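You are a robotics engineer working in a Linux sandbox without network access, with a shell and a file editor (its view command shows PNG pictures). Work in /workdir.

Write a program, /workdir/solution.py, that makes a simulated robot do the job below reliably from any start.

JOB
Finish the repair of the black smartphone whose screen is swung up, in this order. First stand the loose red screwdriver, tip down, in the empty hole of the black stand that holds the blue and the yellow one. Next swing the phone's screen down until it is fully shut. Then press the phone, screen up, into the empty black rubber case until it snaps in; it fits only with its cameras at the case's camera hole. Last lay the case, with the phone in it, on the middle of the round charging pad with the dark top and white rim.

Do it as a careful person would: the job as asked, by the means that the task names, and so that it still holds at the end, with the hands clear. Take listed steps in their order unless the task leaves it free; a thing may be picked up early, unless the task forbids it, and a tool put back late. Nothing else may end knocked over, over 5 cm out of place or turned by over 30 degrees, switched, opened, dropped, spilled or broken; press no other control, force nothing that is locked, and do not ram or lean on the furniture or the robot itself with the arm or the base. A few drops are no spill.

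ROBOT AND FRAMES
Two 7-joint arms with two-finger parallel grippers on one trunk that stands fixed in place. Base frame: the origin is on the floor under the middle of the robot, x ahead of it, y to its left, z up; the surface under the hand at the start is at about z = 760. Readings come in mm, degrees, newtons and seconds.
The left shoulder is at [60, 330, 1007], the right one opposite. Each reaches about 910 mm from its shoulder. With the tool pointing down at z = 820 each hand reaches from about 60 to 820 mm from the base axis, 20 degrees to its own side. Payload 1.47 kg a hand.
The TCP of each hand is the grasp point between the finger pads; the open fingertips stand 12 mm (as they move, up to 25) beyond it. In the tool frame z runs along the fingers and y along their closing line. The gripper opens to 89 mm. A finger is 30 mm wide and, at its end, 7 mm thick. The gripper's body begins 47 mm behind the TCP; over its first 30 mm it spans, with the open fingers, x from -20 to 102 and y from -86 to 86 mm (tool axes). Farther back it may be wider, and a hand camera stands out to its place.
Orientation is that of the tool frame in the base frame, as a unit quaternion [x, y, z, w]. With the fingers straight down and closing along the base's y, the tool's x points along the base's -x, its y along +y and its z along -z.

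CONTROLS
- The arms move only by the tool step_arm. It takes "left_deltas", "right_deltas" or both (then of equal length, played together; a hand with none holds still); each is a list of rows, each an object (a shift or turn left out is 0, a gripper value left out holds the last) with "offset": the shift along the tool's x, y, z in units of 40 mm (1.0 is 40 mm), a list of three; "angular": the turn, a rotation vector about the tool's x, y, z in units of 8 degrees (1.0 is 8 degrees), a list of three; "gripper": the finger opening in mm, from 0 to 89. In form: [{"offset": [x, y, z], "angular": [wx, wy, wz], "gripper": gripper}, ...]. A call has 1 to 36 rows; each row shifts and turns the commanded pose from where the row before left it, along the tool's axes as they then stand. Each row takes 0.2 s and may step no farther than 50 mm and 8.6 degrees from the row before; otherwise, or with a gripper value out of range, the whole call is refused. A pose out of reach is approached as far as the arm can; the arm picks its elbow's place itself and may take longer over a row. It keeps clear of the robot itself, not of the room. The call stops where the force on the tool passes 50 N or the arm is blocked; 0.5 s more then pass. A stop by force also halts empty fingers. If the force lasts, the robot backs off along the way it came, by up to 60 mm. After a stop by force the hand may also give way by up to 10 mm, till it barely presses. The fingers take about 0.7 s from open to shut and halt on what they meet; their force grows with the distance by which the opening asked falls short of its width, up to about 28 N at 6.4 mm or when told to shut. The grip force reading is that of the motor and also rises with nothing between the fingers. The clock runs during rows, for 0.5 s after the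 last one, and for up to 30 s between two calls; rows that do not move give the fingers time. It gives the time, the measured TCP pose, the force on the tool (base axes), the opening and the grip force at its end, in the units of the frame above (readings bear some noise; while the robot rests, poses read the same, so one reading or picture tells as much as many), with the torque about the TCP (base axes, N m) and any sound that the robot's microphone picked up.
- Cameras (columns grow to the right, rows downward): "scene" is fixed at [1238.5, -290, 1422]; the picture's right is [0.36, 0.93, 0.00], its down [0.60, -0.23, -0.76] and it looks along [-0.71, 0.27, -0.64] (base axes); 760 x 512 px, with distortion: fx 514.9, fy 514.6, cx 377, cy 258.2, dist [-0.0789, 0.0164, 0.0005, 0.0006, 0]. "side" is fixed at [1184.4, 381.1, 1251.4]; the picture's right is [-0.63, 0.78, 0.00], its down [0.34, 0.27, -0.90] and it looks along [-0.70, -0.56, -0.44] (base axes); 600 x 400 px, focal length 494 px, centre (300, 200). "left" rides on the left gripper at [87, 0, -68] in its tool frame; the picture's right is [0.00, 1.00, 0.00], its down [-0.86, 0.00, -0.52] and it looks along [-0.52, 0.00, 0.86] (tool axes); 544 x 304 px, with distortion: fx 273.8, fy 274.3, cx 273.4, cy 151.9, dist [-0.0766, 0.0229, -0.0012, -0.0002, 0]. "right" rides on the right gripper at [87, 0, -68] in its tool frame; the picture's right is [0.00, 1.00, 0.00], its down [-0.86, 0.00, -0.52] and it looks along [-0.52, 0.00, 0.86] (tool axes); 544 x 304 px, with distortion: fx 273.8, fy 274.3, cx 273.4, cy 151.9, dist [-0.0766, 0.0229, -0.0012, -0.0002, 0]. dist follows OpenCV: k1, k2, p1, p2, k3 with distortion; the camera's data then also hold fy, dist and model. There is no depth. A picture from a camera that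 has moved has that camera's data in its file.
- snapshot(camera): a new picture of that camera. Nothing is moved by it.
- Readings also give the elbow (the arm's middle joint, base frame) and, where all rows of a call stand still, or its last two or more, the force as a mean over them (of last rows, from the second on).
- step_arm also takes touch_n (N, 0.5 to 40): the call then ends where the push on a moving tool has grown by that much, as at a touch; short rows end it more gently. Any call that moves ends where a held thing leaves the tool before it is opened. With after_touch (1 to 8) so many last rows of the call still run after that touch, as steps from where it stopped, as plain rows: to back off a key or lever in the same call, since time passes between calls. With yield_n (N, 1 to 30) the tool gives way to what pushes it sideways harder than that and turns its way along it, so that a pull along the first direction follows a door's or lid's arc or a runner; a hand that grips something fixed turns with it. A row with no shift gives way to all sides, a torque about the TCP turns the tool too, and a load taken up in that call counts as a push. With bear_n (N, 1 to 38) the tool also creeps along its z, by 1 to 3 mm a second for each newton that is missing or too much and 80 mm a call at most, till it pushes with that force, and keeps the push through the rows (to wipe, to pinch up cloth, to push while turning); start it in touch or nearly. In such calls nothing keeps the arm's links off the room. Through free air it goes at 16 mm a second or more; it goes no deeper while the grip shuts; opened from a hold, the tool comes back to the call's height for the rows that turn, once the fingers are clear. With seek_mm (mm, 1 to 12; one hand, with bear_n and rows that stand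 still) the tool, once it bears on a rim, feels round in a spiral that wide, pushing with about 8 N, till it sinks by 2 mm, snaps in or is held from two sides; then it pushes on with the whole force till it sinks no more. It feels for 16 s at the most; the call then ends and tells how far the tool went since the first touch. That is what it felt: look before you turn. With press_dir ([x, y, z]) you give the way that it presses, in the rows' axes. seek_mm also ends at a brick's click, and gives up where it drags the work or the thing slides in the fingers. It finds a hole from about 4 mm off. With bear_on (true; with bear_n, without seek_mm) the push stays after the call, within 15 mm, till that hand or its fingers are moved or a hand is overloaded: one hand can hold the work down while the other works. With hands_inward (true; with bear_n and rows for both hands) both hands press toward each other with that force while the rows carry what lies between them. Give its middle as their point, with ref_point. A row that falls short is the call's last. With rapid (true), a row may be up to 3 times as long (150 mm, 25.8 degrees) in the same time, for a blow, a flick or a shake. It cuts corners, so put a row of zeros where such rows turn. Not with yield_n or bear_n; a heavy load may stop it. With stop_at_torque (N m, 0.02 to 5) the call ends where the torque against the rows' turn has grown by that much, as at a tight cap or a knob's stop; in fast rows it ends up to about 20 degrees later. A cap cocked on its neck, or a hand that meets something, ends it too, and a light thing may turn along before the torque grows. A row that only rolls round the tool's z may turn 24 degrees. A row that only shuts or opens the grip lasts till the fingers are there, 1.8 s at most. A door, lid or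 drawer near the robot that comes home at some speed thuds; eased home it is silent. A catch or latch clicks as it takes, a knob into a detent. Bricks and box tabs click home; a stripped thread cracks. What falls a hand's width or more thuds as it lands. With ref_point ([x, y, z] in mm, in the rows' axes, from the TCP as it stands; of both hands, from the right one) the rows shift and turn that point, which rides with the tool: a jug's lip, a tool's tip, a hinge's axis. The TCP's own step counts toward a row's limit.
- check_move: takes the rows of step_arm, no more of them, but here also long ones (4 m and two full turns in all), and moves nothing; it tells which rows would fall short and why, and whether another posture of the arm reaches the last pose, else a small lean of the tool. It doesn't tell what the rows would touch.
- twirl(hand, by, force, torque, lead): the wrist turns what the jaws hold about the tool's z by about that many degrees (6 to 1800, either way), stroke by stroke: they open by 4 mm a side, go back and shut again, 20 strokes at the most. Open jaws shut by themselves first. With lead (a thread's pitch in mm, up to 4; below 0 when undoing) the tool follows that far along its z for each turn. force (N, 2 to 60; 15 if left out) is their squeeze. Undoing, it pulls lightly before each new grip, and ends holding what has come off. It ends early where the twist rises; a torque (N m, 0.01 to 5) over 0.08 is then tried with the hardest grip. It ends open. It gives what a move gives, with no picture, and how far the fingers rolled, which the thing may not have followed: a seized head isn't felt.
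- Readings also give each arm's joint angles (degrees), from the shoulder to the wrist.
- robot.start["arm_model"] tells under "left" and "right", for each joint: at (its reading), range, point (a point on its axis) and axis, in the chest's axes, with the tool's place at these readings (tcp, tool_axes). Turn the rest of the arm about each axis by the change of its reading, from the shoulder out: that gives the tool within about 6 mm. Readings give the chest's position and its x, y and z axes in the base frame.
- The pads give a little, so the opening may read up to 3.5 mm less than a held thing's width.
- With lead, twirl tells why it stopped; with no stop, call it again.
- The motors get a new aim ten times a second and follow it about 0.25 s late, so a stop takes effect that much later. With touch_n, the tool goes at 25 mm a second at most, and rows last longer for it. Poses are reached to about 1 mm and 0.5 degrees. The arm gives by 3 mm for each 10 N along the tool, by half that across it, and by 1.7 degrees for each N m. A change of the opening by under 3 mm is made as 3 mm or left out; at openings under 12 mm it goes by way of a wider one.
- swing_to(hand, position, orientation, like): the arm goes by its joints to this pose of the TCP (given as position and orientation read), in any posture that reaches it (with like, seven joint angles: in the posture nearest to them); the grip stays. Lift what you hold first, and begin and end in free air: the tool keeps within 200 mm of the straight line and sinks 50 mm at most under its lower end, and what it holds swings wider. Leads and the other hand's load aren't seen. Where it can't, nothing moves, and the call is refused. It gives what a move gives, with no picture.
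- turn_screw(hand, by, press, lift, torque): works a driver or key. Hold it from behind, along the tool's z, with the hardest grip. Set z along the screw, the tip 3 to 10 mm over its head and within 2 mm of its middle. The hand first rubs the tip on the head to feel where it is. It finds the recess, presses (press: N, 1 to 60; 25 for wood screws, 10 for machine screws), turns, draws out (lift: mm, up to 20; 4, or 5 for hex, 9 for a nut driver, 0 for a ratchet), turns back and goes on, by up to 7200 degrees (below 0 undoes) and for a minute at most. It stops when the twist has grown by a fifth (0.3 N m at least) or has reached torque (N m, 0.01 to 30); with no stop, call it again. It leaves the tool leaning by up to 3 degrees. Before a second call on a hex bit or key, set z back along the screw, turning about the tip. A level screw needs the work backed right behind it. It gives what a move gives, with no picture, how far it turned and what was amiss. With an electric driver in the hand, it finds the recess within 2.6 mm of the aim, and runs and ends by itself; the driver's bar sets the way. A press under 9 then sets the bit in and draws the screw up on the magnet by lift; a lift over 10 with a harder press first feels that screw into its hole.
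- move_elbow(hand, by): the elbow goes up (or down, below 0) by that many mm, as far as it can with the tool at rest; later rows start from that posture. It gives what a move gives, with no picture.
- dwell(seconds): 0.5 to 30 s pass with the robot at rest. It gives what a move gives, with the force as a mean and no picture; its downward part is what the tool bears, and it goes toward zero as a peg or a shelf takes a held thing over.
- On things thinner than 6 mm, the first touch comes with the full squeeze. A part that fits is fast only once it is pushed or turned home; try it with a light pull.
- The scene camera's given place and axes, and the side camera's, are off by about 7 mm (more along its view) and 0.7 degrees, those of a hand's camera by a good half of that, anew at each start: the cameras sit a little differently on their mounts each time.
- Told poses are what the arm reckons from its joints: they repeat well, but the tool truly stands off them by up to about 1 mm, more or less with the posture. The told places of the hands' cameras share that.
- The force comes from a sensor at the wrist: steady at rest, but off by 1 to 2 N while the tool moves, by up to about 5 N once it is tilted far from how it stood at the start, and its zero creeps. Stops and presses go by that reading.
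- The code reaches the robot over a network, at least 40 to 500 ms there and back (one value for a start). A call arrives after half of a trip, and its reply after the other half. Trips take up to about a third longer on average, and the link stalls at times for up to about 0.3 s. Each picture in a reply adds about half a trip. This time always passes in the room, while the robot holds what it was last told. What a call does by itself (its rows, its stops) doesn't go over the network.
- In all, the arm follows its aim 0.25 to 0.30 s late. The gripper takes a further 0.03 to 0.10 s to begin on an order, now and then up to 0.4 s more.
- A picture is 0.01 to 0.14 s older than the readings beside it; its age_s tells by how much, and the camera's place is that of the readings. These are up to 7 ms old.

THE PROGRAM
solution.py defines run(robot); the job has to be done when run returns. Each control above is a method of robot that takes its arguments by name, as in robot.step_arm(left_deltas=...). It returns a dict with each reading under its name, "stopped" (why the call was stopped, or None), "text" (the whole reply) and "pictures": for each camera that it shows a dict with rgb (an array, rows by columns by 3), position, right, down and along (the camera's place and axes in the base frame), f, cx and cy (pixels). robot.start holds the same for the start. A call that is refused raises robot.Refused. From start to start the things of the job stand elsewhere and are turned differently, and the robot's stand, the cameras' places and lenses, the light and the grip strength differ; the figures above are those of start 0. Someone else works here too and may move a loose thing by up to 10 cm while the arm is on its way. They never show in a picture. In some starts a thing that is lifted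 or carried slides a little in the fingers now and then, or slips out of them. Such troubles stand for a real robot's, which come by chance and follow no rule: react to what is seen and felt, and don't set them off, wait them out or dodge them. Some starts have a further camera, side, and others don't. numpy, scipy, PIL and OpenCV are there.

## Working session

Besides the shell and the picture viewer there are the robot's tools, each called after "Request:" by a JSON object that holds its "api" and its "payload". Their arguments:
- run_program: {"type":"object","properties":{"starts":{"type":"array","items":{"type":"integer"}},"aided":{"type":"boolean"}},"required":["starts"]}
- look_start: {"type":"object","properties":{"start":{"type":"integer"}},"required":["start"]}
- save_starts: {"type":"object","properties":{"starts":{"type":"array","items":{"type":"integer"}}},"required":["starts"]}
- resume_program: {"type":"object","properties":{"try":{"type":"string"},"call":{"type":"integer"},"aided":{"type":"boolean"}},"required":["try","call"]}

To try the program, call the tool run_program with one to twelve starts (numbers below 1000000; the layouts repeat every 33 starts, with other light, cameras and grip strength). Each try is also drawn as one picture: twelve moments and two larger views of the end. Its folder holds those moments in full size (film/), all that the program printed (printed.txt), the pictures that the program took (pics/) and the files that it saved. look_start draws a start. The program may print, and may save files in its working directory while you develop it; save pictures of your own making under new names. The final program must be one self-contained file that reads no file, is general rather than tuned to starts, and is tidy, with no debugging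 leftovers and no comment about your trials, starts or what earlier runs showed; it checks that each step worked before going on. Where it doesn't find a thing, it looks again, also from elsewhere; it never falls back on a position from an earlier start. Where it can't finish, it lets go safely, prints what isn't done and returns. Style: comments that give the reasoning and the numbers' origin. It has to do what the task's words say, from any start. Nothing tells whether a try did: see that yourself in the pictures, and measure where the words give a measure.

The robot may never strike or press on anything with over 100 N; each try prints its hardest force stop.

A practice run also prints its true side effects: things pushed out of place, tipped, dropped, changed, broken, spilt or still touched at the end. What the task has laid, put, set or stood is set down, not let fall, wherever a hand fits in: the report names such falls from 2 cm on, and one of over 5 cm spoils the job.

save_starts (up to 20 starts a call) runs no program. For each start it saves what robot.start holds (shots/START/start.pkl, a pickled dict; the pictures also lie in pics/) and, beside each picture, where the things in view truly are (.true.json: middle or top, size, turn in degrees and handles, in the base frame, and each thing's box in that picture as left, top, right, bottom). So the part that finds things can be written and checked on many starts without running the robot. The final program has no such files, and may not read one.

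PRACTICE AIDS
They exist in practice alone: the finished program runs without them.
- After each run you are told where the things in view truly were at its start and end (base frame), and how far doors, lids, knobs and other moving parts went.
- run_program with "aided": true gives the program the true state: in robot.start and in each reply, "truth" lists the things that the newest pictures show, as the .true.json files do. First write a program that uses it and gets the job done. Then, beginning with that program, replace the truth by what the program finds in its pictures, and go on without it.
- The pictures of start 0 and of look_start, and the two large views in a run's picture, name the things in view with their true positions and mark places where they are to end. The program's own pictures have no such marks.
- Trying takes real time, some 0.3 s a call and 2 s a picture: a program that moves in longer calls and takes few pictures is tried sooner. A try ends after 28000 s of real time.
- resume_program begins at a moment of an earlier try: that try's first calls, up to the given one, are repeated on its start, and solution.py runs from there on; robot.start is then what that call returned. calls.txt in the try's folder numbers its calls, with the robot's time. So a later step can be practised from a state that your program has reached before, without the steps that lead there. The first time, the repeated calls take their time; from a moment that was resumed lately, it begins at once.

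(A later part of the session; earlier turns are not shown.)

```bash
cd /workdir && cat mk.sh && wc -l src/* && cat src/m0.py
```

```text
#!/bin/bash
cd /workdir; cat src/m0.py src/v0.py src/v1.py src/v2.py src/j0.py src/j1.py $(ls src/j[2-8].py 2>/dev/null) src/j9.py dev/note.py "$@" > solution.py; python3 -m py_compile solution.py && echo built
  134 src/j0.py
  129 src/j1.py
  246 src/j2.py
   33 src/j9.py
  267 src/m0.py
   97 src/v0.py
  151 src/v1.py
   72 src/v2.py
 1129 total
import collections
import copy
import itertools

import cv2
import numpy as np
from scipy import ndimage
from scipy.optimize import least_squares
from scipy.sparse.csgraph import connected_components
from scipy.spatial.distance import cdist
from scipy.spatial.transform import Rotation

UP = np.array([0.0, 0.0, 1.0])
TABLE = 760.0
CRUISE = TABLE + 195
HIGH = TABLE + 300
CAMERA_AT = np.array([87.0, 0.0, -68.0])
CAMERA_LEAN = 31.2
SIDE = {"left": 1, "right": -1}


class Trouble(Exception):
    """A step can't go on as planned."""


def unit(v):
    return np.asarray(v, float) / np.linalg.norm(v)
def turn(axis, degrees):
    return Rotation.from_rotvec(unit(axis) * degrees, degrees=True).as_matrix()
def heading(degrees):
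    return np.array([np.cos(np.radians(degrees)), np.sin(np.radians(degrees)), 0.0])
def bearing(v):
    return float(np.degrees(np.arctan2(v[1], v[0])))
def wrap(degrees):
    return (degrees + 180) % 360 - 180
def apart(a, b):
    return float(np.linalg.norm(np.subtract(a[:2], b[:2])))
def tool(yaw, pitch=0.0):
    """camera side toward heading(yaw)"""
    return turn(UP, yaw) @ np.diag([1.0, -1.0, -1.0]) @ turn([0, 1, 0], pitch)
def fingertip(opening):
    return float(np.interp(opening, [0, 12, 30, 50, 72, 80, 89], [23.8, 24.8, 24.5, 22.4, 17.6, 15.2, 11.6]))


class Pose:
    def __init__(self, p, R):
        self.p, self.R = np.array(p, float), R
    @property
    def yaw(self):
        return bearing(self.R[:, 0])
    @property
    def tilt(self):
        return np.degrees(np.arccos(min(abs(self.R[2, 2]), 1)))
    def point(self, local):
        return self.p + np.asarray(local, float) @ self.R.T
    def local(self, points):
        return (np.asarray(points, float) - self.p) @ self.R
    def __mul__(self, other):
        return Pose(self.point(other.p), self.R @ other.R)
    def inverse(self):
        return Pose(-self.p @ self.R, self.R.T)
    def __add__(self, shift):
        return Pose(self.p + shift, self.R)
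    def at_height(self, z):
        return self + (z - self.p[2]) * UP
    def at_least(self, z):
        return self.at_height(max(z, self.p[2]))


def swing_and_roll(a, b):
    axis = np.cross(a.R[:, 2], b.R[:, 2])
    swing = axis / (np.linalg.norm(axis) + 1e-12) * np.degrees(np.arctan2(np.linalg.norm(axis), a.R[:, 2] @ b.R[:, 2]))
    rest = (Rotation.from_rotvec(swing, degrees=True).as_matrix() @ a.R).T @ b.R
    return swing, bearing(rest[:, 0])

def path(start, poses, laps, step, angle):
    line = [start]
    for b, lap in zip(poses, laps):
        a = line[-1]
        swing, roll = swing_and_roll(a, b)
        roll += 360 * lap
        n = int(max(np.linalg.norm(b.p - a.p) / step, np.hypot(np.linalg.norm(swing), roll) / angle)) + 1
        line += [Pose(a.p + (b.p - a.p) * t, Rotation.from_rotvec(swing * t, degrees=True).as_matrix() @ a.R @ turn(UP, roll * t))
                 for t in np.arange(1, n + 1) / n]
    return line

def to_rows(line):
    return [{"offset": (a.local(b.p) / 40).tolist(),
             "angular": (Rotation.from_matrix(a.R.T @ b.R).as_rotvec(degrees=True) / 8).tolist()}
            for a, b in zip(line, line[1:])]


class Hand:
    def __init__(self, robot, name, readings, sounds):
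        self.robot, self.name, self.readings, self.sounds = robot, name, readings, sounds
        self.shoulder = np.array([60.0, 330.0 * SIDE[name], 1007.0])
        self.mount = np.zeros(6)
        self.load = None
        self.grip_pose = None
        self.load_width = 0.0
        self.trail = []

    def read(self, key):
        return np.array(self.readings[self.name + "_" + key], float)
    @property
    def pose(self):
        return Pose(self.read("position"), Rotation.from_quat(self.read("orientation")).as_matrix())
    @property
    def opening(self):
        return float(self.read("grip_width"))

    def take(self, reply):
        self.readings.update(reply)
        if reply.get("heard"):
            self.sounds.append(str(reply["heard"]))
        return reply.get("stopped")
    def heard(self, *words):
        return any(word in sound for sound in self.sounds for word in words)

    def send(self, rows, **options):
        for i in range(0, len(rows), 36):
            stopped = self.take(self.robot.step_arm(**{self.name + "_deltas": rows[i:i + 36]}, **options))
            if stopped:
                return stopped
        return None

    def move(self, poses, laps=None, step=45, angle=8, **options):
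        line = path(self.pose, poses, laps or [0] * len(poses), step, angle)
        stopped = self.send(to_rows(line), **options)
        self.trail += [self.pose] if stopped or options else line[1:]
        return stopped

    def wrist_ways(self, poses, wrist):
        ways = [(abs(wrist), wrist, [])]
        for a, b in zip(poses, poses[1:]):
            change = swing_and_roll(a, b)[1] + wrap(bearing(b.p - self.shoulder) - bearing(a.p - self.shoulder))
            free = np.trace(a.R.T @ b.R) < 2.97 and min(a.p[2], b.p[2]) > TABLE + 150
            ways = [(max(worst, abs(w + change + 360 * k), 100) + 20 * abs(k), w + change + 360 * k, laps + [k])
                    for worst, w, laps in ways for k in ((0, -1, 1) if free else (0,))]
        return sorted(ways)

    def strain(self, poses):
        reaches = [apart(pose.p - 200 * pose.R[:, 2], self.shoulder) for pose in poses]
        reach = max(reaches)
        wrist = self.wrist_ways(poses, wrap(bearing(poses[0].p - self.shoulder) - poses[0].yaw))[0][0]
        if reach > 780 or wrist > 215:
            return np.inf
        return reach / 200 + max(reach - 650, 0) / 10 + max(300 - min(reaches), 0) / 25 + max(wrist - 150, 0) / 5

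    def plan(self, poses):
        for worst, _, laps in self.wrist_ways([self.pose, *poses], -SIDE[self.name] * self.read("joint angles")[6])[:3]:
            rows = to_rows(path(self.pose, poses, laps, 400, 60))
            if worst < 215 and not any("short" in key for key in self.robot.check_move(**{self.name + "_deltas": rows})):
                return laps
        return None

    @property
    def holds(self):
        return self.load is not None and abs(self.opening - self.load_width) < 4

    def check_load(self):
        if self.load and not self.holds:
            raise Trouble(f"the {self.load.name} slipped out of the fingers")

    def rise(self, height):
        for _ in range(2):
            if self.pose.p[2] < height - 5:
                self.move([self.pose.at_height(height)])

    def go(self, *poses, laps=None, step=45, angle=8):
        stopped = self.move(poses, laps, step, angle)
        self.check_load()
        if stopped and "held thing" not in stopped:
            raise Trouble(f"the {self.name} arm was {stopped}")
        if np.linalg.norm(self.pose.p - poses[-1].p) > 3:
            self.move(poses[-1:])
        if np.linalg.norm(self.pose.p - poses[-1].p) > 5:
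            raise Trouble(f"the {self.name} arm fell short")

    def swing(self, goal):
        upright = abs(self.read("joint angles")[4]) < 75 and self.pose.R[2, 2] < -0.8
        height = CRUISE if upright else HIGH
        self.rise(height)
        goal, outward = goal.at_least(height), bearing(goal.p - self.shoulder)
        like = [-SIDE[self.name] * outward, 10, 0, 110, 0, 60, -SIDE[self.name] * wrap(outward - goal.yaw)]
        try:
            stopped = self.take(self.robot.swing_to(hand=self.name, position=goal.p.tolist(), like=like,
                                                    orientation=Rotation.from_matrix(goal.R).as_quat().tolist()))
        except self.robot.Refused:
            return False
        return not stopped

    def travel(self, goal, *then):
        if not self.swing(goal):
            return False
        if then or np.linalg.norm(self.pose.p - goal.p) > 5:
            if not self.plan([goal, *then]):
                return False
            self.go(goal)
        return True

    def park(self):
        spot = Pose([350, 450 * SIDE[self.name], HIGH + 30], tool(0))
        if np.linalg.norm(self.pose.p - spot.p) > 20:
            self.swing(spot)

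    def settle(self, goal):
        for _ in range(4):
            now = self.pose
            twist = Rotation.from_matrix(now.R.T @ goal.R).as_rotvec(degrees=True)
            if apart(goal.p, now.p) < 0.25 and np.linalg.norm(twist) < 0.2:
                break
            self.send([{"offset": (0.6 * now.local(goal.p) / 40).tolist(), "angular": (0.6 * twist / 8).tolist()}])

    def touch(self, goal, force=3.0, step=2.0):
        stopped = self.move([goal], step=step, angle=2, touch_n=force)
        self.check_load()
        return bool(stopped)

    def press_until(self, *sounds):
        for force in (12, 24, 32, 38):
            if not self.heard(*sounds):
                self.send([{}] * 6, bear_n=force)
        note('pressed', None, None, self.pose.p[2] - fingertip(self.opening) - TABLE, self.sounds, self.read('force'))
        self.rise(self.pose.p[2] + 30)
        return self.heard(*sounds)

    def set_opening(self, opening):
        self.load = None
        self.send([{"gripper": opening}])

    def grasp(self, model, pose):
        before = self.opening
        self.set_opening(0)
        if not model.width - 4 < self.opening < model.width + 2:
            trouble = Trouble(f"the fingers shut to {self.opening:.0f} mm, not on the {model.name}")
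            self.set_opening(min(before, 89))
            raise trouble
        self.load, self.load_width, self.grip_pose = model, self.opening, self.pose.inverse() * pose
        self.trail = [self.pose]

    def placing(self, pose):
        return pose * self.grip_pose.inverse()

    def release(self):
        self.set_opening(min(self.opening + (14 if self.opening < 30 else 7), 89))

    def put_back(self):
        origin = self.trail[0]
        self.go(*[pose.at_least(origin.p[2] + 12) for pose in reversed(self.trail)])
        self.touch(origin + -2 * UP)

    def look(self, past_load=True):
        reply = self.robot.snapshot(camera=self.name)
        self.take(reply)
        view = View(reply["pictures"][self.name], self.mount, self.pose, self.opening)
        return view.without((self.pose * self.grip_pose).point(self.load.hull)) if self.load and past_load else view

    def look_at(self, point, yaw, pitch):
        R = tool(yaw, pitch)
        along, camera = R @ turn([0, 1, 0], -CAMERA_LEAN) @ UP, R @ CAMERA_AT
        pose = Pose(point - camera + along * (CRUISE + camera[2] - point[2]) / along[2], R)
        if not self.travel(pose):
            return None
        if self.opening < 80:
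            self.set_opening(89)
        return self.look()
```

```bash
cd /workdir && cat src/j2.py src/j9.py
```

```text
HAND_OUTLINE = [Box(-22, 22, -88, 88, 10), Box(-40, 112, -42, 42, 20)]
ABOVE_RIM = TABLE + 10.3 + fingertip(SHUT_PHONE.width)

def flat_hold(model, flip, along):
    return Pose([along, 0, fingertip(model.width) + 2.3], tool(flip))

def level(pose, height=TABLE):
    return Pose(pose.p, turn(UP, pose.yaw)).at_height(height)

def room_by_stand(bench, thing, hold):
    rods = (thing * hold).local(bench.rods)
    return min([(box.distance(rods) - np.repeat([12, 4], 3)).min() for box in HAND_OUTLINE]
               + [CASE_BOX.distance(thing.local(bench.rods[:3])).min() - 12])

def flat_routes(bench, thing, hold, height, goals):
    start, goal = level(thing, max(height, thing.p[2] + 15)), goals[0]
    outward = unit(np.cross(goal.p - start.p + [1e-3, 0, 0], UP))
    outward *= np.sign(outward @ (start.p - bench.rods[1]))
    half = wrap(goal.yaw - start.yaw) / 2
    for swing in (half, half - np.sign(half) * 180):
        routes = []
        for bow in (0, 40, 80, 120):
            route = [start, Pose((start.p + goal.p) / 2 + bow * outward, turn(UP, start.yaw + swing)), *goals]
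            rooms = np.array([room_by_stand(bench, pose, hold) for pose in path(start, route[1:], [0] * len(route), 20, 12)])
            tight = np.maximum(15 - rooms, 0)
            routes.append((tight.max() ** 2 / 40 + tight.mean() / 4 + bow / 80 + abs(swing) / 90, route))
        cost, route = min(routes, key=lambda entry: entry[0])
        yield cost, route, [pose * hold for pose in (thing + 70 * UP, thing, *route)]

def feel_pose(hand, model, thing, hold):
    hand.set_opening(0)
    points = []
    for x, y in ((30, 0), (-30, 16), (-30, -16)):
        spot = thing * Pose([x, y, model.thickness + fingertip(0)], hold.R)
        hand.go(spot + 16 * UP)
        if not hand.touch(spot + -14 * UP, 2.5, step=1.5):
            raise Trouble(f"the {model.name} can't be felt where it was seen")
        points.append(hand.pose.point([0, 0, fingertip(0)]))
    hand.go(spot + 30 * UP)
    hand.set_opening(89)
    normal = unit(np.cross(points[1] - points[0], points[2] - points[0]))
    rise = ((points[0] - thing.p) @ normal - model.thickness - 0.5) / normal[2]
    felt = Pose(thing.p + rise * UP, Rotation.from_rotvec(np.cross(thing.R[:, 2], normal)).as_matrix() @ thing.R)
    note('felt', model, felt, 'tilt', felt.tilt, 'seen', thing.p[2], thing.tilt)
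    return level(felt) if felt.p[2] < TABLE + 2 else felt

def pick_flat(bench, hand, model, hold, case=None):
    hidden = case and case.point(CASED_PHONE.hull)
    hand.set_opening(89)
    thing = bench.close_in(hand, model, lambda pose: pose * hold + 70 * UP, hidden)
    if bench.attempt or thing.tilt > 0.5:
        bench.poses[model] = feel_pose(hand, model, thing, hold)
    hand.go(bench.poses[model] * hold + 20 * UP)
    thing = bench.close_in(hand, model, lambda pose: pose * hold + 20 * UP, hidden)
    on_case = case and CASE_BOX.distance(case.local(thing.p)) < 0
    for along in (hold.p[0], -30, -52):
        grip = (thing * Pose([along, *hold.p[1:]], hold.R)).at_least(ABOVE_RIM if on_case else 0)
        hand.go(grip + 20 * UP)
        hand.touch(grip, 4, step=3)
        if hand.pose.p[2] < grip.p[2] + 3.5:
            across = hand.pose.R[:, 1]
            return hand.grasp(model, thing + across * (across @ (hand.pose.p - thing.p)))
        hand.go(grip + 20 * UP)
    raise Trouble(f"the fingers met something beside the {model.name}")

def watch_phone(hand, reaches, least):
    before = hand.pose * hand.grip_pose
    pose, support = fit(SHUT_PHONE, [hand.look(past_load=False)], before, np.array([20, 1, 0.02, 0.02, 0.02, 1, 0.5]), reaches)
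    note('watch', hand.load, pose, round(support, 2), before.local(pose.p))
    if support < 0.35:
        raise Trouble("the phone has shifted in the fingers")
    if apart(pose.point([73, 0, 0]), before.point([73, 0, 0])) > least:
        hand.grip_pose = hand.pose.inverse() * pose

def lower_into_case(bench, phone, case):
    options = []
    for flip in (0, 180):
        hold = flat_hold(SHUT_PHONE, flip, -8)
        peeks = []
        for side in (-1, 1):
            spots = [Pose(case.point(hold.R @ [14, side * y, -30]), case.R) for y in (36, 28, 20, 12)]
            peeks.append(next((spot for spot in spots if room_by_stand(bench, spot, hold) > 3), spots[-1]))
        peeks.sort(key=lambda pose: apart(pose.p, phone.p))
        options += [(cost, (hold, route), poses) for cost, route, poses in flat_routes(bench, phone, hold, TABLE + 30, [*peeks, case + 8 * UP])]
    hand, (hold, (start, via, *peeks, _)) = bench.choose(options)
    pick_flat(bench, hand, SHUT_PHONE, hold, case)
    watch_phone(hand, (4, 2, 1.5, 1.5), 0)
    hand.go(hand.placing(start), step=10)
    for way in ([via], [case + 25 * UP]):
        hand.go(*map(hand.placing, [*way, peeks[0]]), step=30, angle=7)
        views = [hand.look()]
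        hand.go(hand.placing(peeks[1]), step=20)
        views.append(hand.look())
        seen, support = fit(CASED_PHONE, views, case, reaches=(6, 4, 2, 1.5, 1.5))
        note('peek', CASE, seen, round(support, 2), case.local(seen.p), wrap(seen.yaw - case.yaw))
        if support < 0.7:
            raise Trouble("the case is not where it was")
        case = bench.poses[CASE] = level(seen)
        watch_phone(hand, (10, 6, 3, 1.5, 1.5), 1.8)
        hand.go(hand.placing(case + 14 * UP), step=10)
        hand.settle(hand.placing(case + 14 * UP))
        hand.touch(hand.placing(case + 4 * UP), 2.5, step=1.5)
        note('rise', SHUT_PHONE, hand.pose * hand.grip_pose, (hand.pose * hand.grip_pose).p - case.p)
        if (hand.pose * hand.grip_pose).p[2] < TABLE + 9:
            break
    hand.release()
    bench.poses[SHUT_PHONE] = case
    hand.go(hand.pose + 35 * UP, step=20)
    return hand, hold

def feel_screen(hand, case, hold, along):
    spot = case * Pose([along, 0, fingertip(20)], hold.R)
    hand.go(spot + 26 * UP)
    hand.touch(spot + 5 * UP, step=1.5)
    note('top', SHUT_PHONE, case, along, hand.pose.p[2] - spot.p[2], hand.sounds)
    return hand.pose.p[2] - spot.p[2]

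def nudge_phone(hand, case, hold):
    ends = [feel_screen(hand, case, hold, along) for along in (40, -40)]
    hand.rise(hand.pose.p[2] + 30)
    if min(ends) < 6.5:
        raise Trouble("the phone lies askew on the case")
    downhill = np.sign(ends[1] - ends[0]) * case.R[:, 0] * (np.ptp(ends) > 2.5)
    grip = (case * hold).at_least(ABOVE_RIM if downhill.any() else 0)
    hand.set_opening(89)
    hand.go(grip + 25 * UP)
    hand.touch(grip, 4, step=3)
    hand.set_opening(0)
    note('nudge', None, None, ends, hand.opening)
    if downhill.any():
        hand.go(grip + 2 * UP, grip + 2 * UP + 6 * downhill, grip + 6 * downhill, step=2)
    hand.set_opening(89)
    hand.rise(hand.pose.p[2] + 35)

def press_home(bench, hand, hold):
    case = bench.poses[CASE]
    for _ in range(3):
        hand.set_opening(20)
        if feel_screen(hand, case, hold, 0) < 6.5:
            return False
        if hand.press_until("snap"):
            return True
        nudge_phone(hand, case, hold)
    raise Trouble("the phone doesn't snap in")

def case_phone(bench):
    case, phone = bench.poses.get(CASE), bench.poses[SHUT_PHONE]
    if case and apart(case.p, phone.p) < 120:
        phone = bench.inspect(SHUT_PHONE, phone, case.point(CASED_PHONE.hull))
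        views = [view.without(phone and phone.point(SHUT_PHONE.hull)) for view in bench.close_views]
        seen, support = fit(CASED_PHONE, views, case, reaches=(10, 6, 3, 1.5))
        note('refit', CASE, seen, support)
        case = bench.poses[CASE] = seen if support > 0.6 else case
    else:
        case = bench.find(CASE)
        phone = bench.find(SHUT_PHONE, case.point(CASED_PHONE.hull))
    if phone and apart(phone.p, case.p) > 8:
        hand, hold = lower_into_case(bench, phone, case)
    else:
        holds = [flat_hold(SHUT_PHONE, flip, -8) for flip in (0, 180)]
        hand, hold = bench.choose([(-min(room_by_stand(bench, case, hold), 15), hold, [case * hold + 70 * UP, case * hold]) for hold in holds])
    if not press_home(bench, hand, hold):
        hand.rise(CRUISE)
        bench.find(SHUT_PHONE, bench.poses[CASE].point(CASED_PHONE.hull))
        raise Trouble("the case is still empty")
    bench.poses[CASED_PHONE] = bench.poses[CASE]


def study_pad(bench):
    pad = bench.find(PAD)
    views, top = bench.close_views, pad.p + 10 * UP
    hand = bench.hands_near(top)[0]
    for yaw in (125, 0, -125):
        view = hand.look_at(top, bearing(top - hand.shoulder) + yaw, 0)
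        views += [view] if view else []
    bench.poses[PAD] = fit(PAD, views, pad)[0]
    bench.ways = ways_onto_pad(views, bench.poses[PAD].p + 10 * UP)

def on_pad(pad, yaw, along, across, height=10):
    return Pose(pad.p + turn(UP, yaw) @ [along, across, height], turn(UP, yaw))

def slide_home(bench, hand, home):
    if apart((hand.pose * hand.grip_pose).p, home.p) > 3:
        height = max((hand.pose * hand.grip_pose).p[2], home.p[2]) + 1.5
        hand.go(hand.placing(level(hand.pose * hand.grip_pose, height)), step=5, angle=2)
        met = hand.touch(hand.placing(home + 1.5 * UP), 4, step=4)
        note('slid', CASED_PHONE, hand.pose * hand.grip_pose, met, (hand.pose * hand.grip_pose).p - home.p, hand.read('force'))
        hand.touch(hand.pose.at_height(hand.placing(home).p[2] - 1), 2.5, step=1)
    bench.poses[CASED_PHONE] = level(hand.pose * hand.grip_pose, home.p[2])
    hand.release()
    hand.go(hand.pose + 60 * UP, step=15)

def carry_to_pad(bench, case):
    pad, options = bench.poses[PAD], []
    for way, flip in itertools.product(bench.ways, (0, 180)):
        hold = flat_hold(CASED_PHONE, flip, way.grip)
        entry, home = on_pad(pad, way.yaw, -way.back, way.off + way.aside), on_pad(pad, way.yaw, 0, way.off)
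        peeks = [on_pad(pad, way.yaw, -25 * hold.R[0, 0] - way.grip, y, way.height) for y in (-80, 80)]
        peek = max(peeks, key=lambda pose: min(room_by_stand(bench, pose, hold), 20) * 20 - apart(pose.p, case.p))
        options += [(way.cost + cost, (way, hold, route), poses)
                    for cost, route, poses in flat_routes(bench, case, hold, TABLE + 42, [peek, entry.at_height(peek.p[2]), entry, home])]
    hand, (way, hold, (start, via, peek, above, entry, home)) = bench.choose(options)
    note('way', None, None, [round(float(x), 1) for x in way], round(hold.yaw), hand.name, [start, via, peek, above, home], hold)
    bench.way = way, hold
    pick_flat(bench, hand, CASED_PHONE, hold)
    hand.go(hand.placing(start), step=10)
    hand.go(hand.placing(via), hand.placing(peek), step=30, angle=7)
    seen, support = fit(PAD, [hand.look()], pad)
    note('peek', PAD, seen, support, seen.p - pad.p)
    if support < 0.4 or apart(seen.p, pad.p) > 5:
        bench.ways = None
        raise Trouble("the pad is not where it was")
    hand.go(hand.placing(above), step=25)
    met = hand.touch(hand.placing(entry + -0.5 * UP), 2.5, step=3)
    note('down', CASED_PHONE, hand.pose * hand.grip_pose, met, (hand.pose * hand.grip_pose).p - entry.p, hand.read('force'))
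    slide_home(bench, hand, home)

def shift_on_pad(bench, case):
    way, hold = bench.way
    home = on_pad(bench.poses[PAD], way.yaw, 0, way.off)
    hand, _ = bench.choose([(0, None, [case * hold + 70 * UP, case * hold, home * hold])])
    pick_flat(bench, hand, CASED_PHONE, hold)
    slide_home(bench, hand, home)

def lies_on_middle(bench, case):
    views = bench.close_views
    pad, support = fit(PAD_RIM, [view.without(case.point(CASED_PHONE.hull)) for view in views], bench.poses[PAD], reaches=(10, 6, 3, 1.5))
    if support > 0.4:
        bench.poses[PAD] = pad
    charging = max(green(view.colours(case.point(grid((0, 0), 22, 1.0, 10)))[0]).sum() for view in views)
    note('laid', CASED_PHONE, case, case.tilt, 'green', charging)
    note('pad', PAD, pad, support, case.local(pad.p))
    return charging > 60 and apart(case.p, bench.poses[PAD].p) < 12 and case.tilt < 5

def lay_on_pad(bench):
    if not bench.ways:
        study_pad(bench)
    case = bench.find(CASED_PHONE)
    if not (bench.way and CASE_BOX.distance(case.local(bench.poses[PAD].p)) < 36 and bench.attempt != 3):
        carry_to_pad(bench, case)
    elif lies_on_middle(bench, case):
        return
    else:
        shift_on_pad(bench, case)
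    if not lies_on_middle(bench, bench.find(CASED_PHONE)):
        raise Trouble("the case isn't flat on the middle of the pad")

def let_go(bench):
    for hand in bench.hands:
        if hand.holds:
            try:
                hand.put_back()
            except Trouble:
                if hand.holds:
                    hand.move([hand.pose.at_height(TABLE + 10)], step=3, touch_n=3)
        if hand.load:
            bench.poses[hand.load] = level(hand.pose * hand.grip_pose)
            hand.release()
        hand.rise(CRUISE)


STEPS = [("stand the red screwdriver in its hole", stand_driver), ("shut the phone's screen", shut_screen),
         ("press the phone into its case", case_phone), ("lay the case on the charging pad", lay_on_pad)]

def run(robot):
    bench = Bench(robot)
    for number, (name, step) in enumerate(STEPS):
        for bench.attempt in range(10):
            try:
                step(bench)
                break
            except (Trouble, robot.Refused) as trouble:
                print(f"Trying to {name}: {trouble}.")
                let_go(bench)
        else:
            print("Not done: " + "; ".join(name for name, _ in STEPS[number:]) + ".")
            break
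    for hand in bench.hands:
        hand.park()
```

```bash
cd /workdir && cat src/v0.py src/v1.py src/v2.py
```

```text
class View:
    def __init__(self, picture, mount, tool_pose=None, opening=0.0):
        self.rgb = np.asarray(picture["rgb"], np.float32)
        self.told_place = np.array(picture["position"], float)
        self.told_axes = np.array([picture["right"], picture["down"], picture["along"]], float).T
        self.focal = np.array([picture["f"], picture.get("fy", picture["f"])])
        self.centre = np.array([picture["cx"], picture["cy"]])
        self.dist = picture.get("dist", [0] * 5)
        self.mount, self.tool_pose = mount, tool_pose
        self.clear = np.ones(self.rgb.shape[:2], np.uint8)
        if tool_pose is not None:
            for side in (-1, 1):
                self.hide(tool_pose.point([(x, side * (opening / 2 + y), fingertip(opening) + z) for x in (-17, 17)
                                           for y, z in ((-2, 2), (9, 2), (-2, -45), (13, -18), (26, -45))]))
    def hide(self, corners):
        cv2.fillConvexPoly(self.clear, cv2.convexHull(self.pixels(corners)[0].round().astype(np.int32)), 0)
    def without(self, corners):
        view = copy.copy(self)
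        if corners is not None:
            view.clear = self.clear.copy()
            view.hide(corners)
        return view
    @property
    def place(self):
        return self.told_place + self.told_axes @ self.mount[:3]
    @property
    def axes(self):
        return self.told_axes @ Rotation.from_rotvec(self.mount[3:], degrees=True).as_matrix()
    def pixels(self, points):
        local = (np.asarray(points) - self.place) @ self.axes
        depth = np.maximum(local[..., 2], 1.0)
        x, y = np.clip(local[..., 0] / depth, -1.4, 1.4), np.clip(local[..., 1] / depth, -1.4, 1.4)
        k1, k2, p1, p2, k3 = self.dist
        r2 = x * x + y * y
        radial = 1 + r2 * (k1 + r2 * (k2 + r2 * k3))
        bent = np.stack([x * radial + 2 * p1 * x * y + p2 * (r2 + 2 * x * x),
                         y * radial + 2 * p2 * x * y + p1 * (r2 + 2 * y * y)], -1)
        return bent * self.focal + self.centre, depth
    def sample(self, pixels, image=None):
        pixels = np.asarray(pixels, np.float32)
        seen = cv2.remap(self.clear[:-1, :-1], pixels, None, cv2.INTER_NEAREST) > 0
        return cv2.remap(self.rgb if image is None else image, pixels, None, cv2.INTER_LINEAR, borderMode=cv2.BORDER_REPLICATE), seen
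    def colours(self, points, image=None):
        return self.sample(self.pixels(points)[0], image)

def grid(centre, half, step, z):
    x, y = (np.arange(-h, h + step / 2, step) + c for c, h in zip(centre, np.broadcast_to(half, 2)))
    return np.stack(np.meshgrid(x, y, [z], indexing="ij"), -1)[:, :, 0]

def calibrate(views):
    mount = views[0].mount
    plane = grid(np.mean([v.place for v in views], axis=0), 450, 1.3, TABLE + 4)
    flats = []
    for view in views:
        colour, seen = view.colours(plane)
        grey = np.log(colour.sum(2) + 40)
        grey -= cv2.GaussianBlur(grey, None, 5)
        seen &= np.linalg.norm(plane - view.place, axis=2) < 600
        flats.append((np.clip(128 + 150 * grey, 0, 255).astype(np.uint8), cv2.erode(seen.astype(np.uint8), np.ones((17, 17)))))
    pairs = []
    for (a, (flat_a, seen_a)), (b, (flat_b, seen_b)) in itertools.combinations(zip(views, flats), 2):
        here = cv2.goodFeaturesToTrack(flat_a, 250, 0.05, 8, mask=seen_a & seen_b, blockSize=7)
        if here is None or np.linalg.norm(a.place - b.place) < 40:
            continue
        there = cv2.calcOpticalFlowPyrLK(flat_a, flat_b, here, None, winSize=(15, 15), maxLevel=2)[0]
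        back = cv2.calcOpticalFlowPyrLK(flat_b, flat_a, there, None, winSize=(15, 15), maxLevel=2)[0]
        good = (np.linalg.norm(back - here, axis=2)[:, 0] < 0.3) & (np.linalg.norm(there - here, axis=2)[:, 0] < 15)
        rays = [(plane[0, 0] + 1.3 * np.c_[spots[good, 0, ::-1], np.zeros(good.sum())] - v.place) @ v.axes
                for v, spots in ((a, here), (b, there))]
        pairs.append((a, b, *rays))
    def misses(guess):
        mount[:] = guess
        gaps = [guess / [4, 4, 4, 0.4, 0.4, 0.4] * 0.5]
        for a, b, ray_a, ray_b in pairs:
            ray_a, ray_b, base = ray_a @ a.axes.T, ray_b @ b.axes.T, b.place - a.place
            across = np.cross(ray_a, ray_b)
            size = np.linalg.norm(across, axis=1)
            height = a.place[2] + ray_a[:, 2] * (np.cross(base, ray_b) * across).sum(1) / size ** 2 - TABLE
            gaps += [across @ base / size, (height - 6.5) * 0.1]
        return np.concatenate(gaps)
    for scale in (2.0, 0.4):
        mount[:] = least_squares(misses, mount.copy(), loss="cauchy", f_scale=scale, x_scale=[4, 4, 4, 0.4, 0.4, 0.4]).x

def top_view(views, plane):
    colours, weights = [], []
    for view in views:
        colour, seen = view.colours(plane)
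        ray = view.place - plane
        reach = np.linalg.norm(ray, axis=2)
        colours.append(colour)
        weights.append(seen * (ray[..., 2] / reach) ** 4 / reach + 1e-12)
    colours, weights = np.array(colours), np.array(weights)
    order = np.argsort(colours.sum(3), axis=0)
    below = np.cumsum(np.take_along_axis(weights, order, 0), axis=0)
    middle = np.take_along_axis(order, (below < below[-1] / 2).sum(0, keepdims=True), 0)
    return np.take_along_axis(colours, middle[..., None], 0)[0], below[-1] > 1e-8

def ramp(value, low, high):
    return np.clip((value - low) / (high - low), 0, 1)
def unblack(c):
    return 2 * c.max(-1) - c.min(-1)
def dark(c):
    return ramp(np.log(unblack(c) + 1), np.log(125), np.log(48))
def light(c):
    return ramp(np.log(c.min(-1) + 1), np.log(45), np.log(190))
def red(c):
    return ramp(redness(c) / (c[..., 0] + c[..., 1] + 20), 0.1, 0.4) * (c[..., 0] > c[..., 2])
def blue(c):
    return ramp((c[..., 2] - c[..., :2].max(-1)) / (c[..., 2] + c[..., 1] + 20), 0.1, 0.25)
def yellow(c):
    return ramp((c[..., :2].min(-1) - c[..., 2]) / (c[..., 2] + c[..., 1] + 20), 0.38, 0.55)
def green(c):
    return ramp(c[..., 1] - np.maximum(c[..., 0], c[..., 2]), 25, 50)
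def brightness(c):
    return c.max(-1)
def redness(c):
    return c[..., 0] - 2 * c[..., 1] + c[..., 2]

class Box:
    def __init__(self, x0, x1, y0, y1, radius=0.0):
        self.middle = np.array([x0 + x1, y0 + y1]) / 2
        self.core = np.abs([x1 - x0, y1 - y0]) / 2 - radius
        self.radius = radius
    def distance(self, points):
        q = np.abs(points[..., :2] - self.middle) - self.core
        return np.linalg.norm(np.maximum(q, 0), axis=-1) + np.minimum(q.max(-1), 0) - self.radius
    def rim(self, low, high, inward=False):
        angles = np.arange(7.5, 360, 15) if self.core.any() else np.arange(2.5, 360, 5)
        normals = [heading(a)[:2] for a in angles]
        spots = [np.sign(n) * self.core + n * self.radius for n in normals]
        for axis, side in itertools.product((0, 1), (-1, 1)):
            n, along = np.eye(2)[axis] * side, np.eye(2)[1 - axis]
            for s in np.linspace(-1, 1, int(self.core[1 - axis] / 1.3)):
                normals.append(n)
                spots.append(n * (self.core + self.radius) + along * self.core * s)
        return edges(np.array(spots) + self.middle, np.array(normals) * (-1 if inward else 1), low, high)

def edges(spots, normals, low, high):
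    return np.c_[spots, np.broadcast_to(low, len(spots)), np.broadcast_to(high, len(spots)), normals]

LYING = np.array([20, 20, 0.02, 0.02, 0.02, 20, 1])
PROPPED = np.array([20, 20, 10, 5, 5, 20, 0.5])
class Model:
    def __init__(self, name, tests, outline, tone, enough, turns=360, tall=None, size=(0, 0, 0), slack=LYING):
        self.name, self.tests, self.outline, self.tone = name, tests, outline, tone
        self.enough, self.turns, self.tall = enough, turns, tall
        self.width, self.thickness, self.slack = size[1], size[2], slack
        self.hull = (np.array(list(itertools.product((-1, 1), (-1, 1), (0, 2)))) * size / 2)

INSIDE, AROUND = (-99, -1), (2, 8)
CASE_BOX, CASE_HOLE = Box(-76, 76, -39, 39, 14), Box(42, 67, -33, -7.5, 6)
PHONE_BOX = Box(-73, 73, -36, 36, 11.5)
PLATES = [Box(-66, -51, 4, 29), Box(-38, -25, -29, -13), Box(46, 69, -29, -4)]
HANDLE = Box(-33, 55, -5.5, 5.5, 2)
STAND_BOX = Box(-45, 45, -22, 22, 5)
SOCKETS = (-28.5, 0.0, 28.5)
PAD_TOP = Box(-39.5, 39.5, -39.5, 39.5, 39.5)

CASE = Model("case", [(dark, 5, CASE_BOX, (-12, -2), AROUND), (dark, 5, CASE_BOX, INSIDE, AROUND), (dark, 2, CASE_HOLE, (1.5, 6), (-99, -3))],
             np.r_[CASE_BOX.rim(1.5, 9), CASE_HOLE.rim(0.5, 1.3, inward=True)], unblack, 0.2)
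SHUT_PHONE = Model("shut phone", [(dark, 5, PHONE_BOX, (-12, -3), AROUND), (dark, 5, PHONE_BOX, INSIDE, AROUND)],
                   PHONE_BOX.rim(7, 7), unblack, 0.28, turns=180, size=(146, 72, 8))
CASED_PHONE = Model("phone in its case", CASE.tests[:2], CASE_BOX.rim(1.5, 9), unblack, 0.28, turns=180, size=(152, 78, 10))
OPEN_PHONE = Model("open phone", [(light, 5, plate, INSIDE, (1, 4)) for plate in PLATES]
                   + [(light, 5, PHONE_BOX, (-2, 0.5), AROUND), (dark, 5, PHONE_BOX, (-7, -3), (-1.5, 0.5))],
                   np.concatenate([plate.rim(5, 5, inward=True) for plate in PLATES] + [Box(-71, 71, -34, 34, 10).rim(6, 6)]), brightness, 0.1,
                   tall=(Box(-73, 73, -46, -35), 80))
def driver_outline():
    along = np.arange(-22, 54, 2.5)
    radius = np.interp(along, [-23, 0, 15, 38, 55], [6, 6, 5, 5, 5.8])
    sides = [edges(np.c_[along, side * radius], np.tile([0, side], (len(along), 1)), 6, 6) for side in (-1, 1)]
    ends = [edges(np.c_[[x] * 5, np.linspace(-1, 1, 5)], np.tile([np.sign(x), 0], (5, 1)), 6 - r, 6 + r) for x, r in ((-33, 2.5), (55, 5))]
    return np.concatenate(sides + ends)
DRIVER = Model("red screwdriver", [(red, 6, HANDLE, INSIDE, AROUND), (red, 6, Box(35, 55, -5, 5), INSIDE, AROUND), (red, 6, Box(-33, -13, -5, 5), INSIDE, AROUND),
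                                   (light, 6, Box(-54, -35, -2.5, 2.5), INSIDE, (1, 5))],
               driver_outline(), lambda c: -redness(c), 0.35, size=(110, 12, 12), slack=np.array([20, 20, 4, 0.02, 3, 20, 1]))
STAND = Model("driver stand", [(dark, 4, STAND_BOX, INSIDE, AROUND), (dark, 4, STAND_BOX, (-5, -1), (1, 5))]
              + [(colour, 80, Box(-36, 36, -8, 8, 8), (-99, 0), (30, 40), 0.03) for colour in (blue, yellow)],
              STAND_BOX.rim(0.5, 4), unblack, 0.2, turns=180,
              tall=(Box(-40, 40, -11.5, 11.5), 41))
PAD = Model("charging pad", [(light, 10, PAD_TOP, (1, 6), (-8, -2)), (light, 10, PAD_TOP, (1, 6), (-35, -8)), (light, 10, PAD_TOP, (1, 6), (10, 16))],
            PAD_TOP.rim(10, 10), lambda c: c.min(-1), 0.25, turns=1)
PAD_RIM = Model("charging pad", [], Box(-45, 45, -45, 45, 45).rim(3, 9), lambda c: -c.min(-1), 0, turns=1)

def search(model, views, centre, half, step=2.0, count=3, yaws=None):
    plane = grid(centre, np.add(half, 90), step, centre[2])
    tops = {z: top_view(views, plane + z * UP) for z in {test[1] for test in model.tests}}
    maps = [np.dstack([shade(tops[z][0]) * tops[z][1], tops[z][1]]).astype(np.float32) for shade, z, *_ in model.tests]
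    spots = grid((0, 0), step * (88 // step), step, 0)
    yaws, scores = np.arange(0, model.turns, 4) if yaws is None else yaws, []
    for yaw in yaws:
        product = 1.0
        for shades, test in zip(maps, model.tests):
            box, bands, cap = test[2], test[3:5], (test[5:] or (1,))[0]
            d = box.distance(spots @ turn(UP, yaw))
            masks = (ramp(d - inner, -step / 2, step / 2) - ramp(d - outer, -step / 2, step / 2) for inner, outer in bands)
            more, less = (cv2.filter2D(shades, -1, (mask / mask.sum()).astype(np.float32)) for mask in masks)
            contrast = more[..., 0] / np.maximum(more[..., 1], 1e-3) - less[..., 0] / np.maximum(less[..., 1], 1e-3)
            product = product * np.clip(contrast * ramp(np.minimum(more[..., 1], less[..., 1]), 0, 0.4) / cap, 0.01, 1)
        scores.append(product)
    best, which = np.max(scores, 0) ** (1 / len(maps)), np.argmax(scores, 0)
    best[(np.abs(plane[..., :2] - centre[:2]) > half).any(-1)] = -1
    found = []
    for _ in range(count):
        at = np.unravel_index(best.argmax(), best.shape)
        found.append((float(best[at]), Pose(plane[at], turn(UP, yaws[which[at]]))))
        best[np.linalg.norm(plane - plane[at], axis=2) < np.min(half) / 4] = -1
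    return found

def fit(model, views, pose, slack=LYING, reaches=(5, 3, 1.5, 1.5)):
    moved = np.zeros(7)
    spots, low, high = model.outline[:, :2], model.outline[:, 2], model.outline[:, 3]
    normals = np.c_[model.outline[:, 4:], np.zeros(len(spots))]
    tones = [model.tone(cv2.GaussianBlur(v.rgb, None, 0.7)) for v in views]
    for reach in reaches:
        offsets, rows, gaps, strengths = np.linspace(-reach, reach, 41), [], [], []
        for view, tone in zip(views, tones):
            eye = pose.local(view.place)
            facing = ((eye[:2] - spots) * normals[:, :2]).sum(1) > 0
            points = np.c_[spots, np.where(facing, low, high)]
            ray = points - eye
            pixel = np.linalg.norm(ray, axis=1) / view.focal[0]
            lines = points[:, None] + normals[:, None] * (offsets + moved[6] * pixel[:, None])[..., None]
            values, seen = view.colours(pose.point(lines), tone)
            slope = ndimage.gaussian_filter1d(values, 2.0, axis=1, order=1, mode="nearest") / (offsets[1] - offsets[0])
            peak = (slope * (1 - 0.5 * (offsets / reach) ** 2)).argmax(1)
            steepest = slope[np.arange(len(peak)), peak]
            weight = np.maximum(slope - 0.5 * steepest[:, None], 1e-9) * (np.abs(np.arange(41) - peak[:, None]) <= 10)
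            pull = normals - np.outer((normals * ray).sum(1) / ray[:, 2], UP)
            use = seen.all(1)
            if model.tall:
                box, top = model.tall
                climb = np.linspace(0, 1, 12)[:, None] * (top - points[:, 2]) / ray[:, 2]
                use &= (points[:, 2] > top) | (box.distance(points + climb[..., None] * ray) > 0).all(0)
            rows.append(np.c_[pull, np.radians(np.cross(points, pull)), pixel][use])
            gaps.append((weight @ offsets / weight.sum(1))[use])
            strengths.append((steepest * pixel)[use])
        rows, gaps, sharp = np.concatenate(rows), np.concatenate(gaps), ramp(np.concatenate(strengths), 2, 8)
        change = np.zeros(7)
        for _ in range(6):
            weight = sharp / (1 + ((gaps - rows @ change) / (reach / 4)) ** 2)
            change = np.linalg.solve(rows.T * weight @ rows + np.diag(slack ** -2.0), rows.T * weight @ gaps - moved / slack ** 2)
        moved += change
        pose = pose * Pose(change[:3], Rotation.from_rotvec(change[3:6], degrees=True).as_matrix())
    DBG.update(swell=moved[6],res=gaps-rows@change,rows=rows,sharp=sharp)
    return pose, float(np.sum(sharp * (np.abs(gaps - rows @ change) < 0.8)) / max(len(gaps), 20))
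DBG={}

CORD_RADIUS = 2.5
Way = collections.namedtuple("Way", "cost yaw grip off back aside height")

def trace_cord(views, pad):
    plane = grid(pad, 140, 1.0, pad[2])
    heights = np.arange(-8, 45, 1.0)
    lines = []
    for view in views:
        tone = np.log(unblack(cv2.GaussianBlur(view.rgb, None, 0.7)) + 10)
        sides = cv2.morphologyEx(tone, cv2.MORPH_CLOSE, cv2.getStructuringElement(cv2.MORPH_ELLIPSE, (11, 11)))
        black = np.median(view.colours(grid(pad, 24, 3.0, pad[2]), tone)[0])
        line = ramp(sides - tone, 0.1, 0.3) * ramp(black - tone, -0.15, 0.1)
        lines.append(cv2.GaussianBlur(line.astype(np.float32), None, 1.2))
    agreement = []
    for height in heights:
        line, seen = map(np.array, zip(*(view.colours(plane + height * UP, image) for view, image in zip(views, lines))))
        agreement.append(np.where(seen, line + 0.02, 1).prod(0) ** (1 / np.maximum(seen.sum(0), 1)) * (seen.sum(0) >= min(3, len(views))))
    agreement = ndimage.gaussian_filter(np.array(agreement), 1.0)
    best, level = agreement.max(0), heights[agreement.argmax(0)]
    crest = (best > 0.45) & (best > 0.93 * cv2.dilate(best, np.ones((3, 3))))
    points = (plane + level[..., None] * UP)[crest & (level > -2)]
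    points = points[np.unique(points // 2.5, axis=0, return_index=True)[1]]
    runs = connected_components(cdist(points, points) < 5)[1]
    return points[[np.ptp(points[runs == run], axis=0).max() > 12 for run in runs]].reshape(-1, 3)

def trace_blocks(views, pad):
    plane = grid(pad, 200, 2.0, pad[2] + 18)
    shade, seen = map(np.array, zip(*(view.colours(plane, dark(view.rgb)) for view in views)))
    solid = (np.where(seen, shade, 1).min(0) > 0.4) & (seen.sum(0) >= min(3, len(views))) & (np.linalg.norm(plane - pad, axis=2) > 55)
    solid = ndimage.binary_opening(solid, np.ones((6, 6)))
    return plane[solid & ~ndimage.binary_erosion(solid)][::2] - 13 * UP

def clutter(views, pad):
    plane = grid(pad, 230, 2.0, TABLE)
    rough, count = 0, 0
    for view in views:
        colour, seen = view.colours(plane)
        seen = cv2.erode(seen.astype(np.uint8), np.ones((7, 7)))
        contrast = cv2.morphologyEx(cv2.GaussianBlur(colour, None, 0.8), cv2.MORPH_GRADIENT, np.ones((5, 5))).max(2)
        rough, count = rough + seen * ramp(contrast, 15, 40), count + seen
    rough = (rough + 0.1) / (count + 0.2) * (np.linalg.norm(plane - pad, axis=2) > 55)
    return plane[::3, ::3].reshape(-1, 3), rough[::3, ::3].ravel()

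def ways_onto_pad(views, pad):
    obstacles = np.r_[trace_cord(views, pad), trace_blocks(views, pad)] - pad
    ground, rough = clutter(views, pad)
    places = grid((-81, 0), (81, 39), 3.0, 0)
    height = np.clip(obstacles[:, 2].max(initial=0) + 17, 42, 60)
    ways = []
    for yaw in range(0, 360, 6):
        local, floor = obstacles @ turn(UP, yaw), (ground - pad) @ turn(UP, yaw)
        local = local[Box(-190, 76, -90, 90).distance(local) < 10]
        relative = local - places[:, :, None]
        beside = CASE_BOX.distance(relative)
        over = local[:, 2] - 11
        room_above = beside.min(2, initial=99) - CORD_RADIUS
        room_level = np.where(over > 0, np.hypot(np.maximum(beside, 0), over), np.maximum(beside, 2.5 * over)).min(2, initial=99) - CORD_RADIUS
        relative[..., 1] = np.abs(relative[..., 1]) - np.maximum(local[:, 2], 0) / 5
        room_fingers = Box(-15, 15, 30, 48).distance(relative).min(2, initial=99) - CORD_RADIUS
        for back, aside in itertools.product((0, 30, 60, 84, 108), (0, -12, 12, -24, 24)):
            swept = Box(-76 - back, 76, min(aside, 0) - 39, max(aside, 0) + 39, 14)
            effort = np.hypot(back, 2 * aside) / 50 + rough[swept.distance(floor) < 10].sum() / 60
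            share = np.linspace(1, 0, 1 + int(max(back, abs(aside)) / 3))
            for off, grip in itertools.product((0, -3, 3, -6, 6, -9, 9), (-9, -18, -27, -39, -51)):
                i, j = np.round(54 - share * back / 3).astype(int), np.round(13 + (off + share * aside) / 3).astype(int)
                rooms = room_above[i[0], j[0]], room_level[i, j].min(), room_fingers[i + grip // 3, j].min()
                squeeze = np.maximum(np.subtract((3.5, 1.5, 2), rooms), 0) @ (2, 1.2, 1.2)
                cost = squeeze + effort + 0.4 * abs(off) + 0.05 * off ** 2 + (grip / 28) ** 2
                ways.append(Way(cost, yaw, grip, off, back, aside, height))
    DBG.update(obs=obstacles+pad)
    return [min(way for way in ways if way.yaw // 30 == sector) for sector in range(12)]
```

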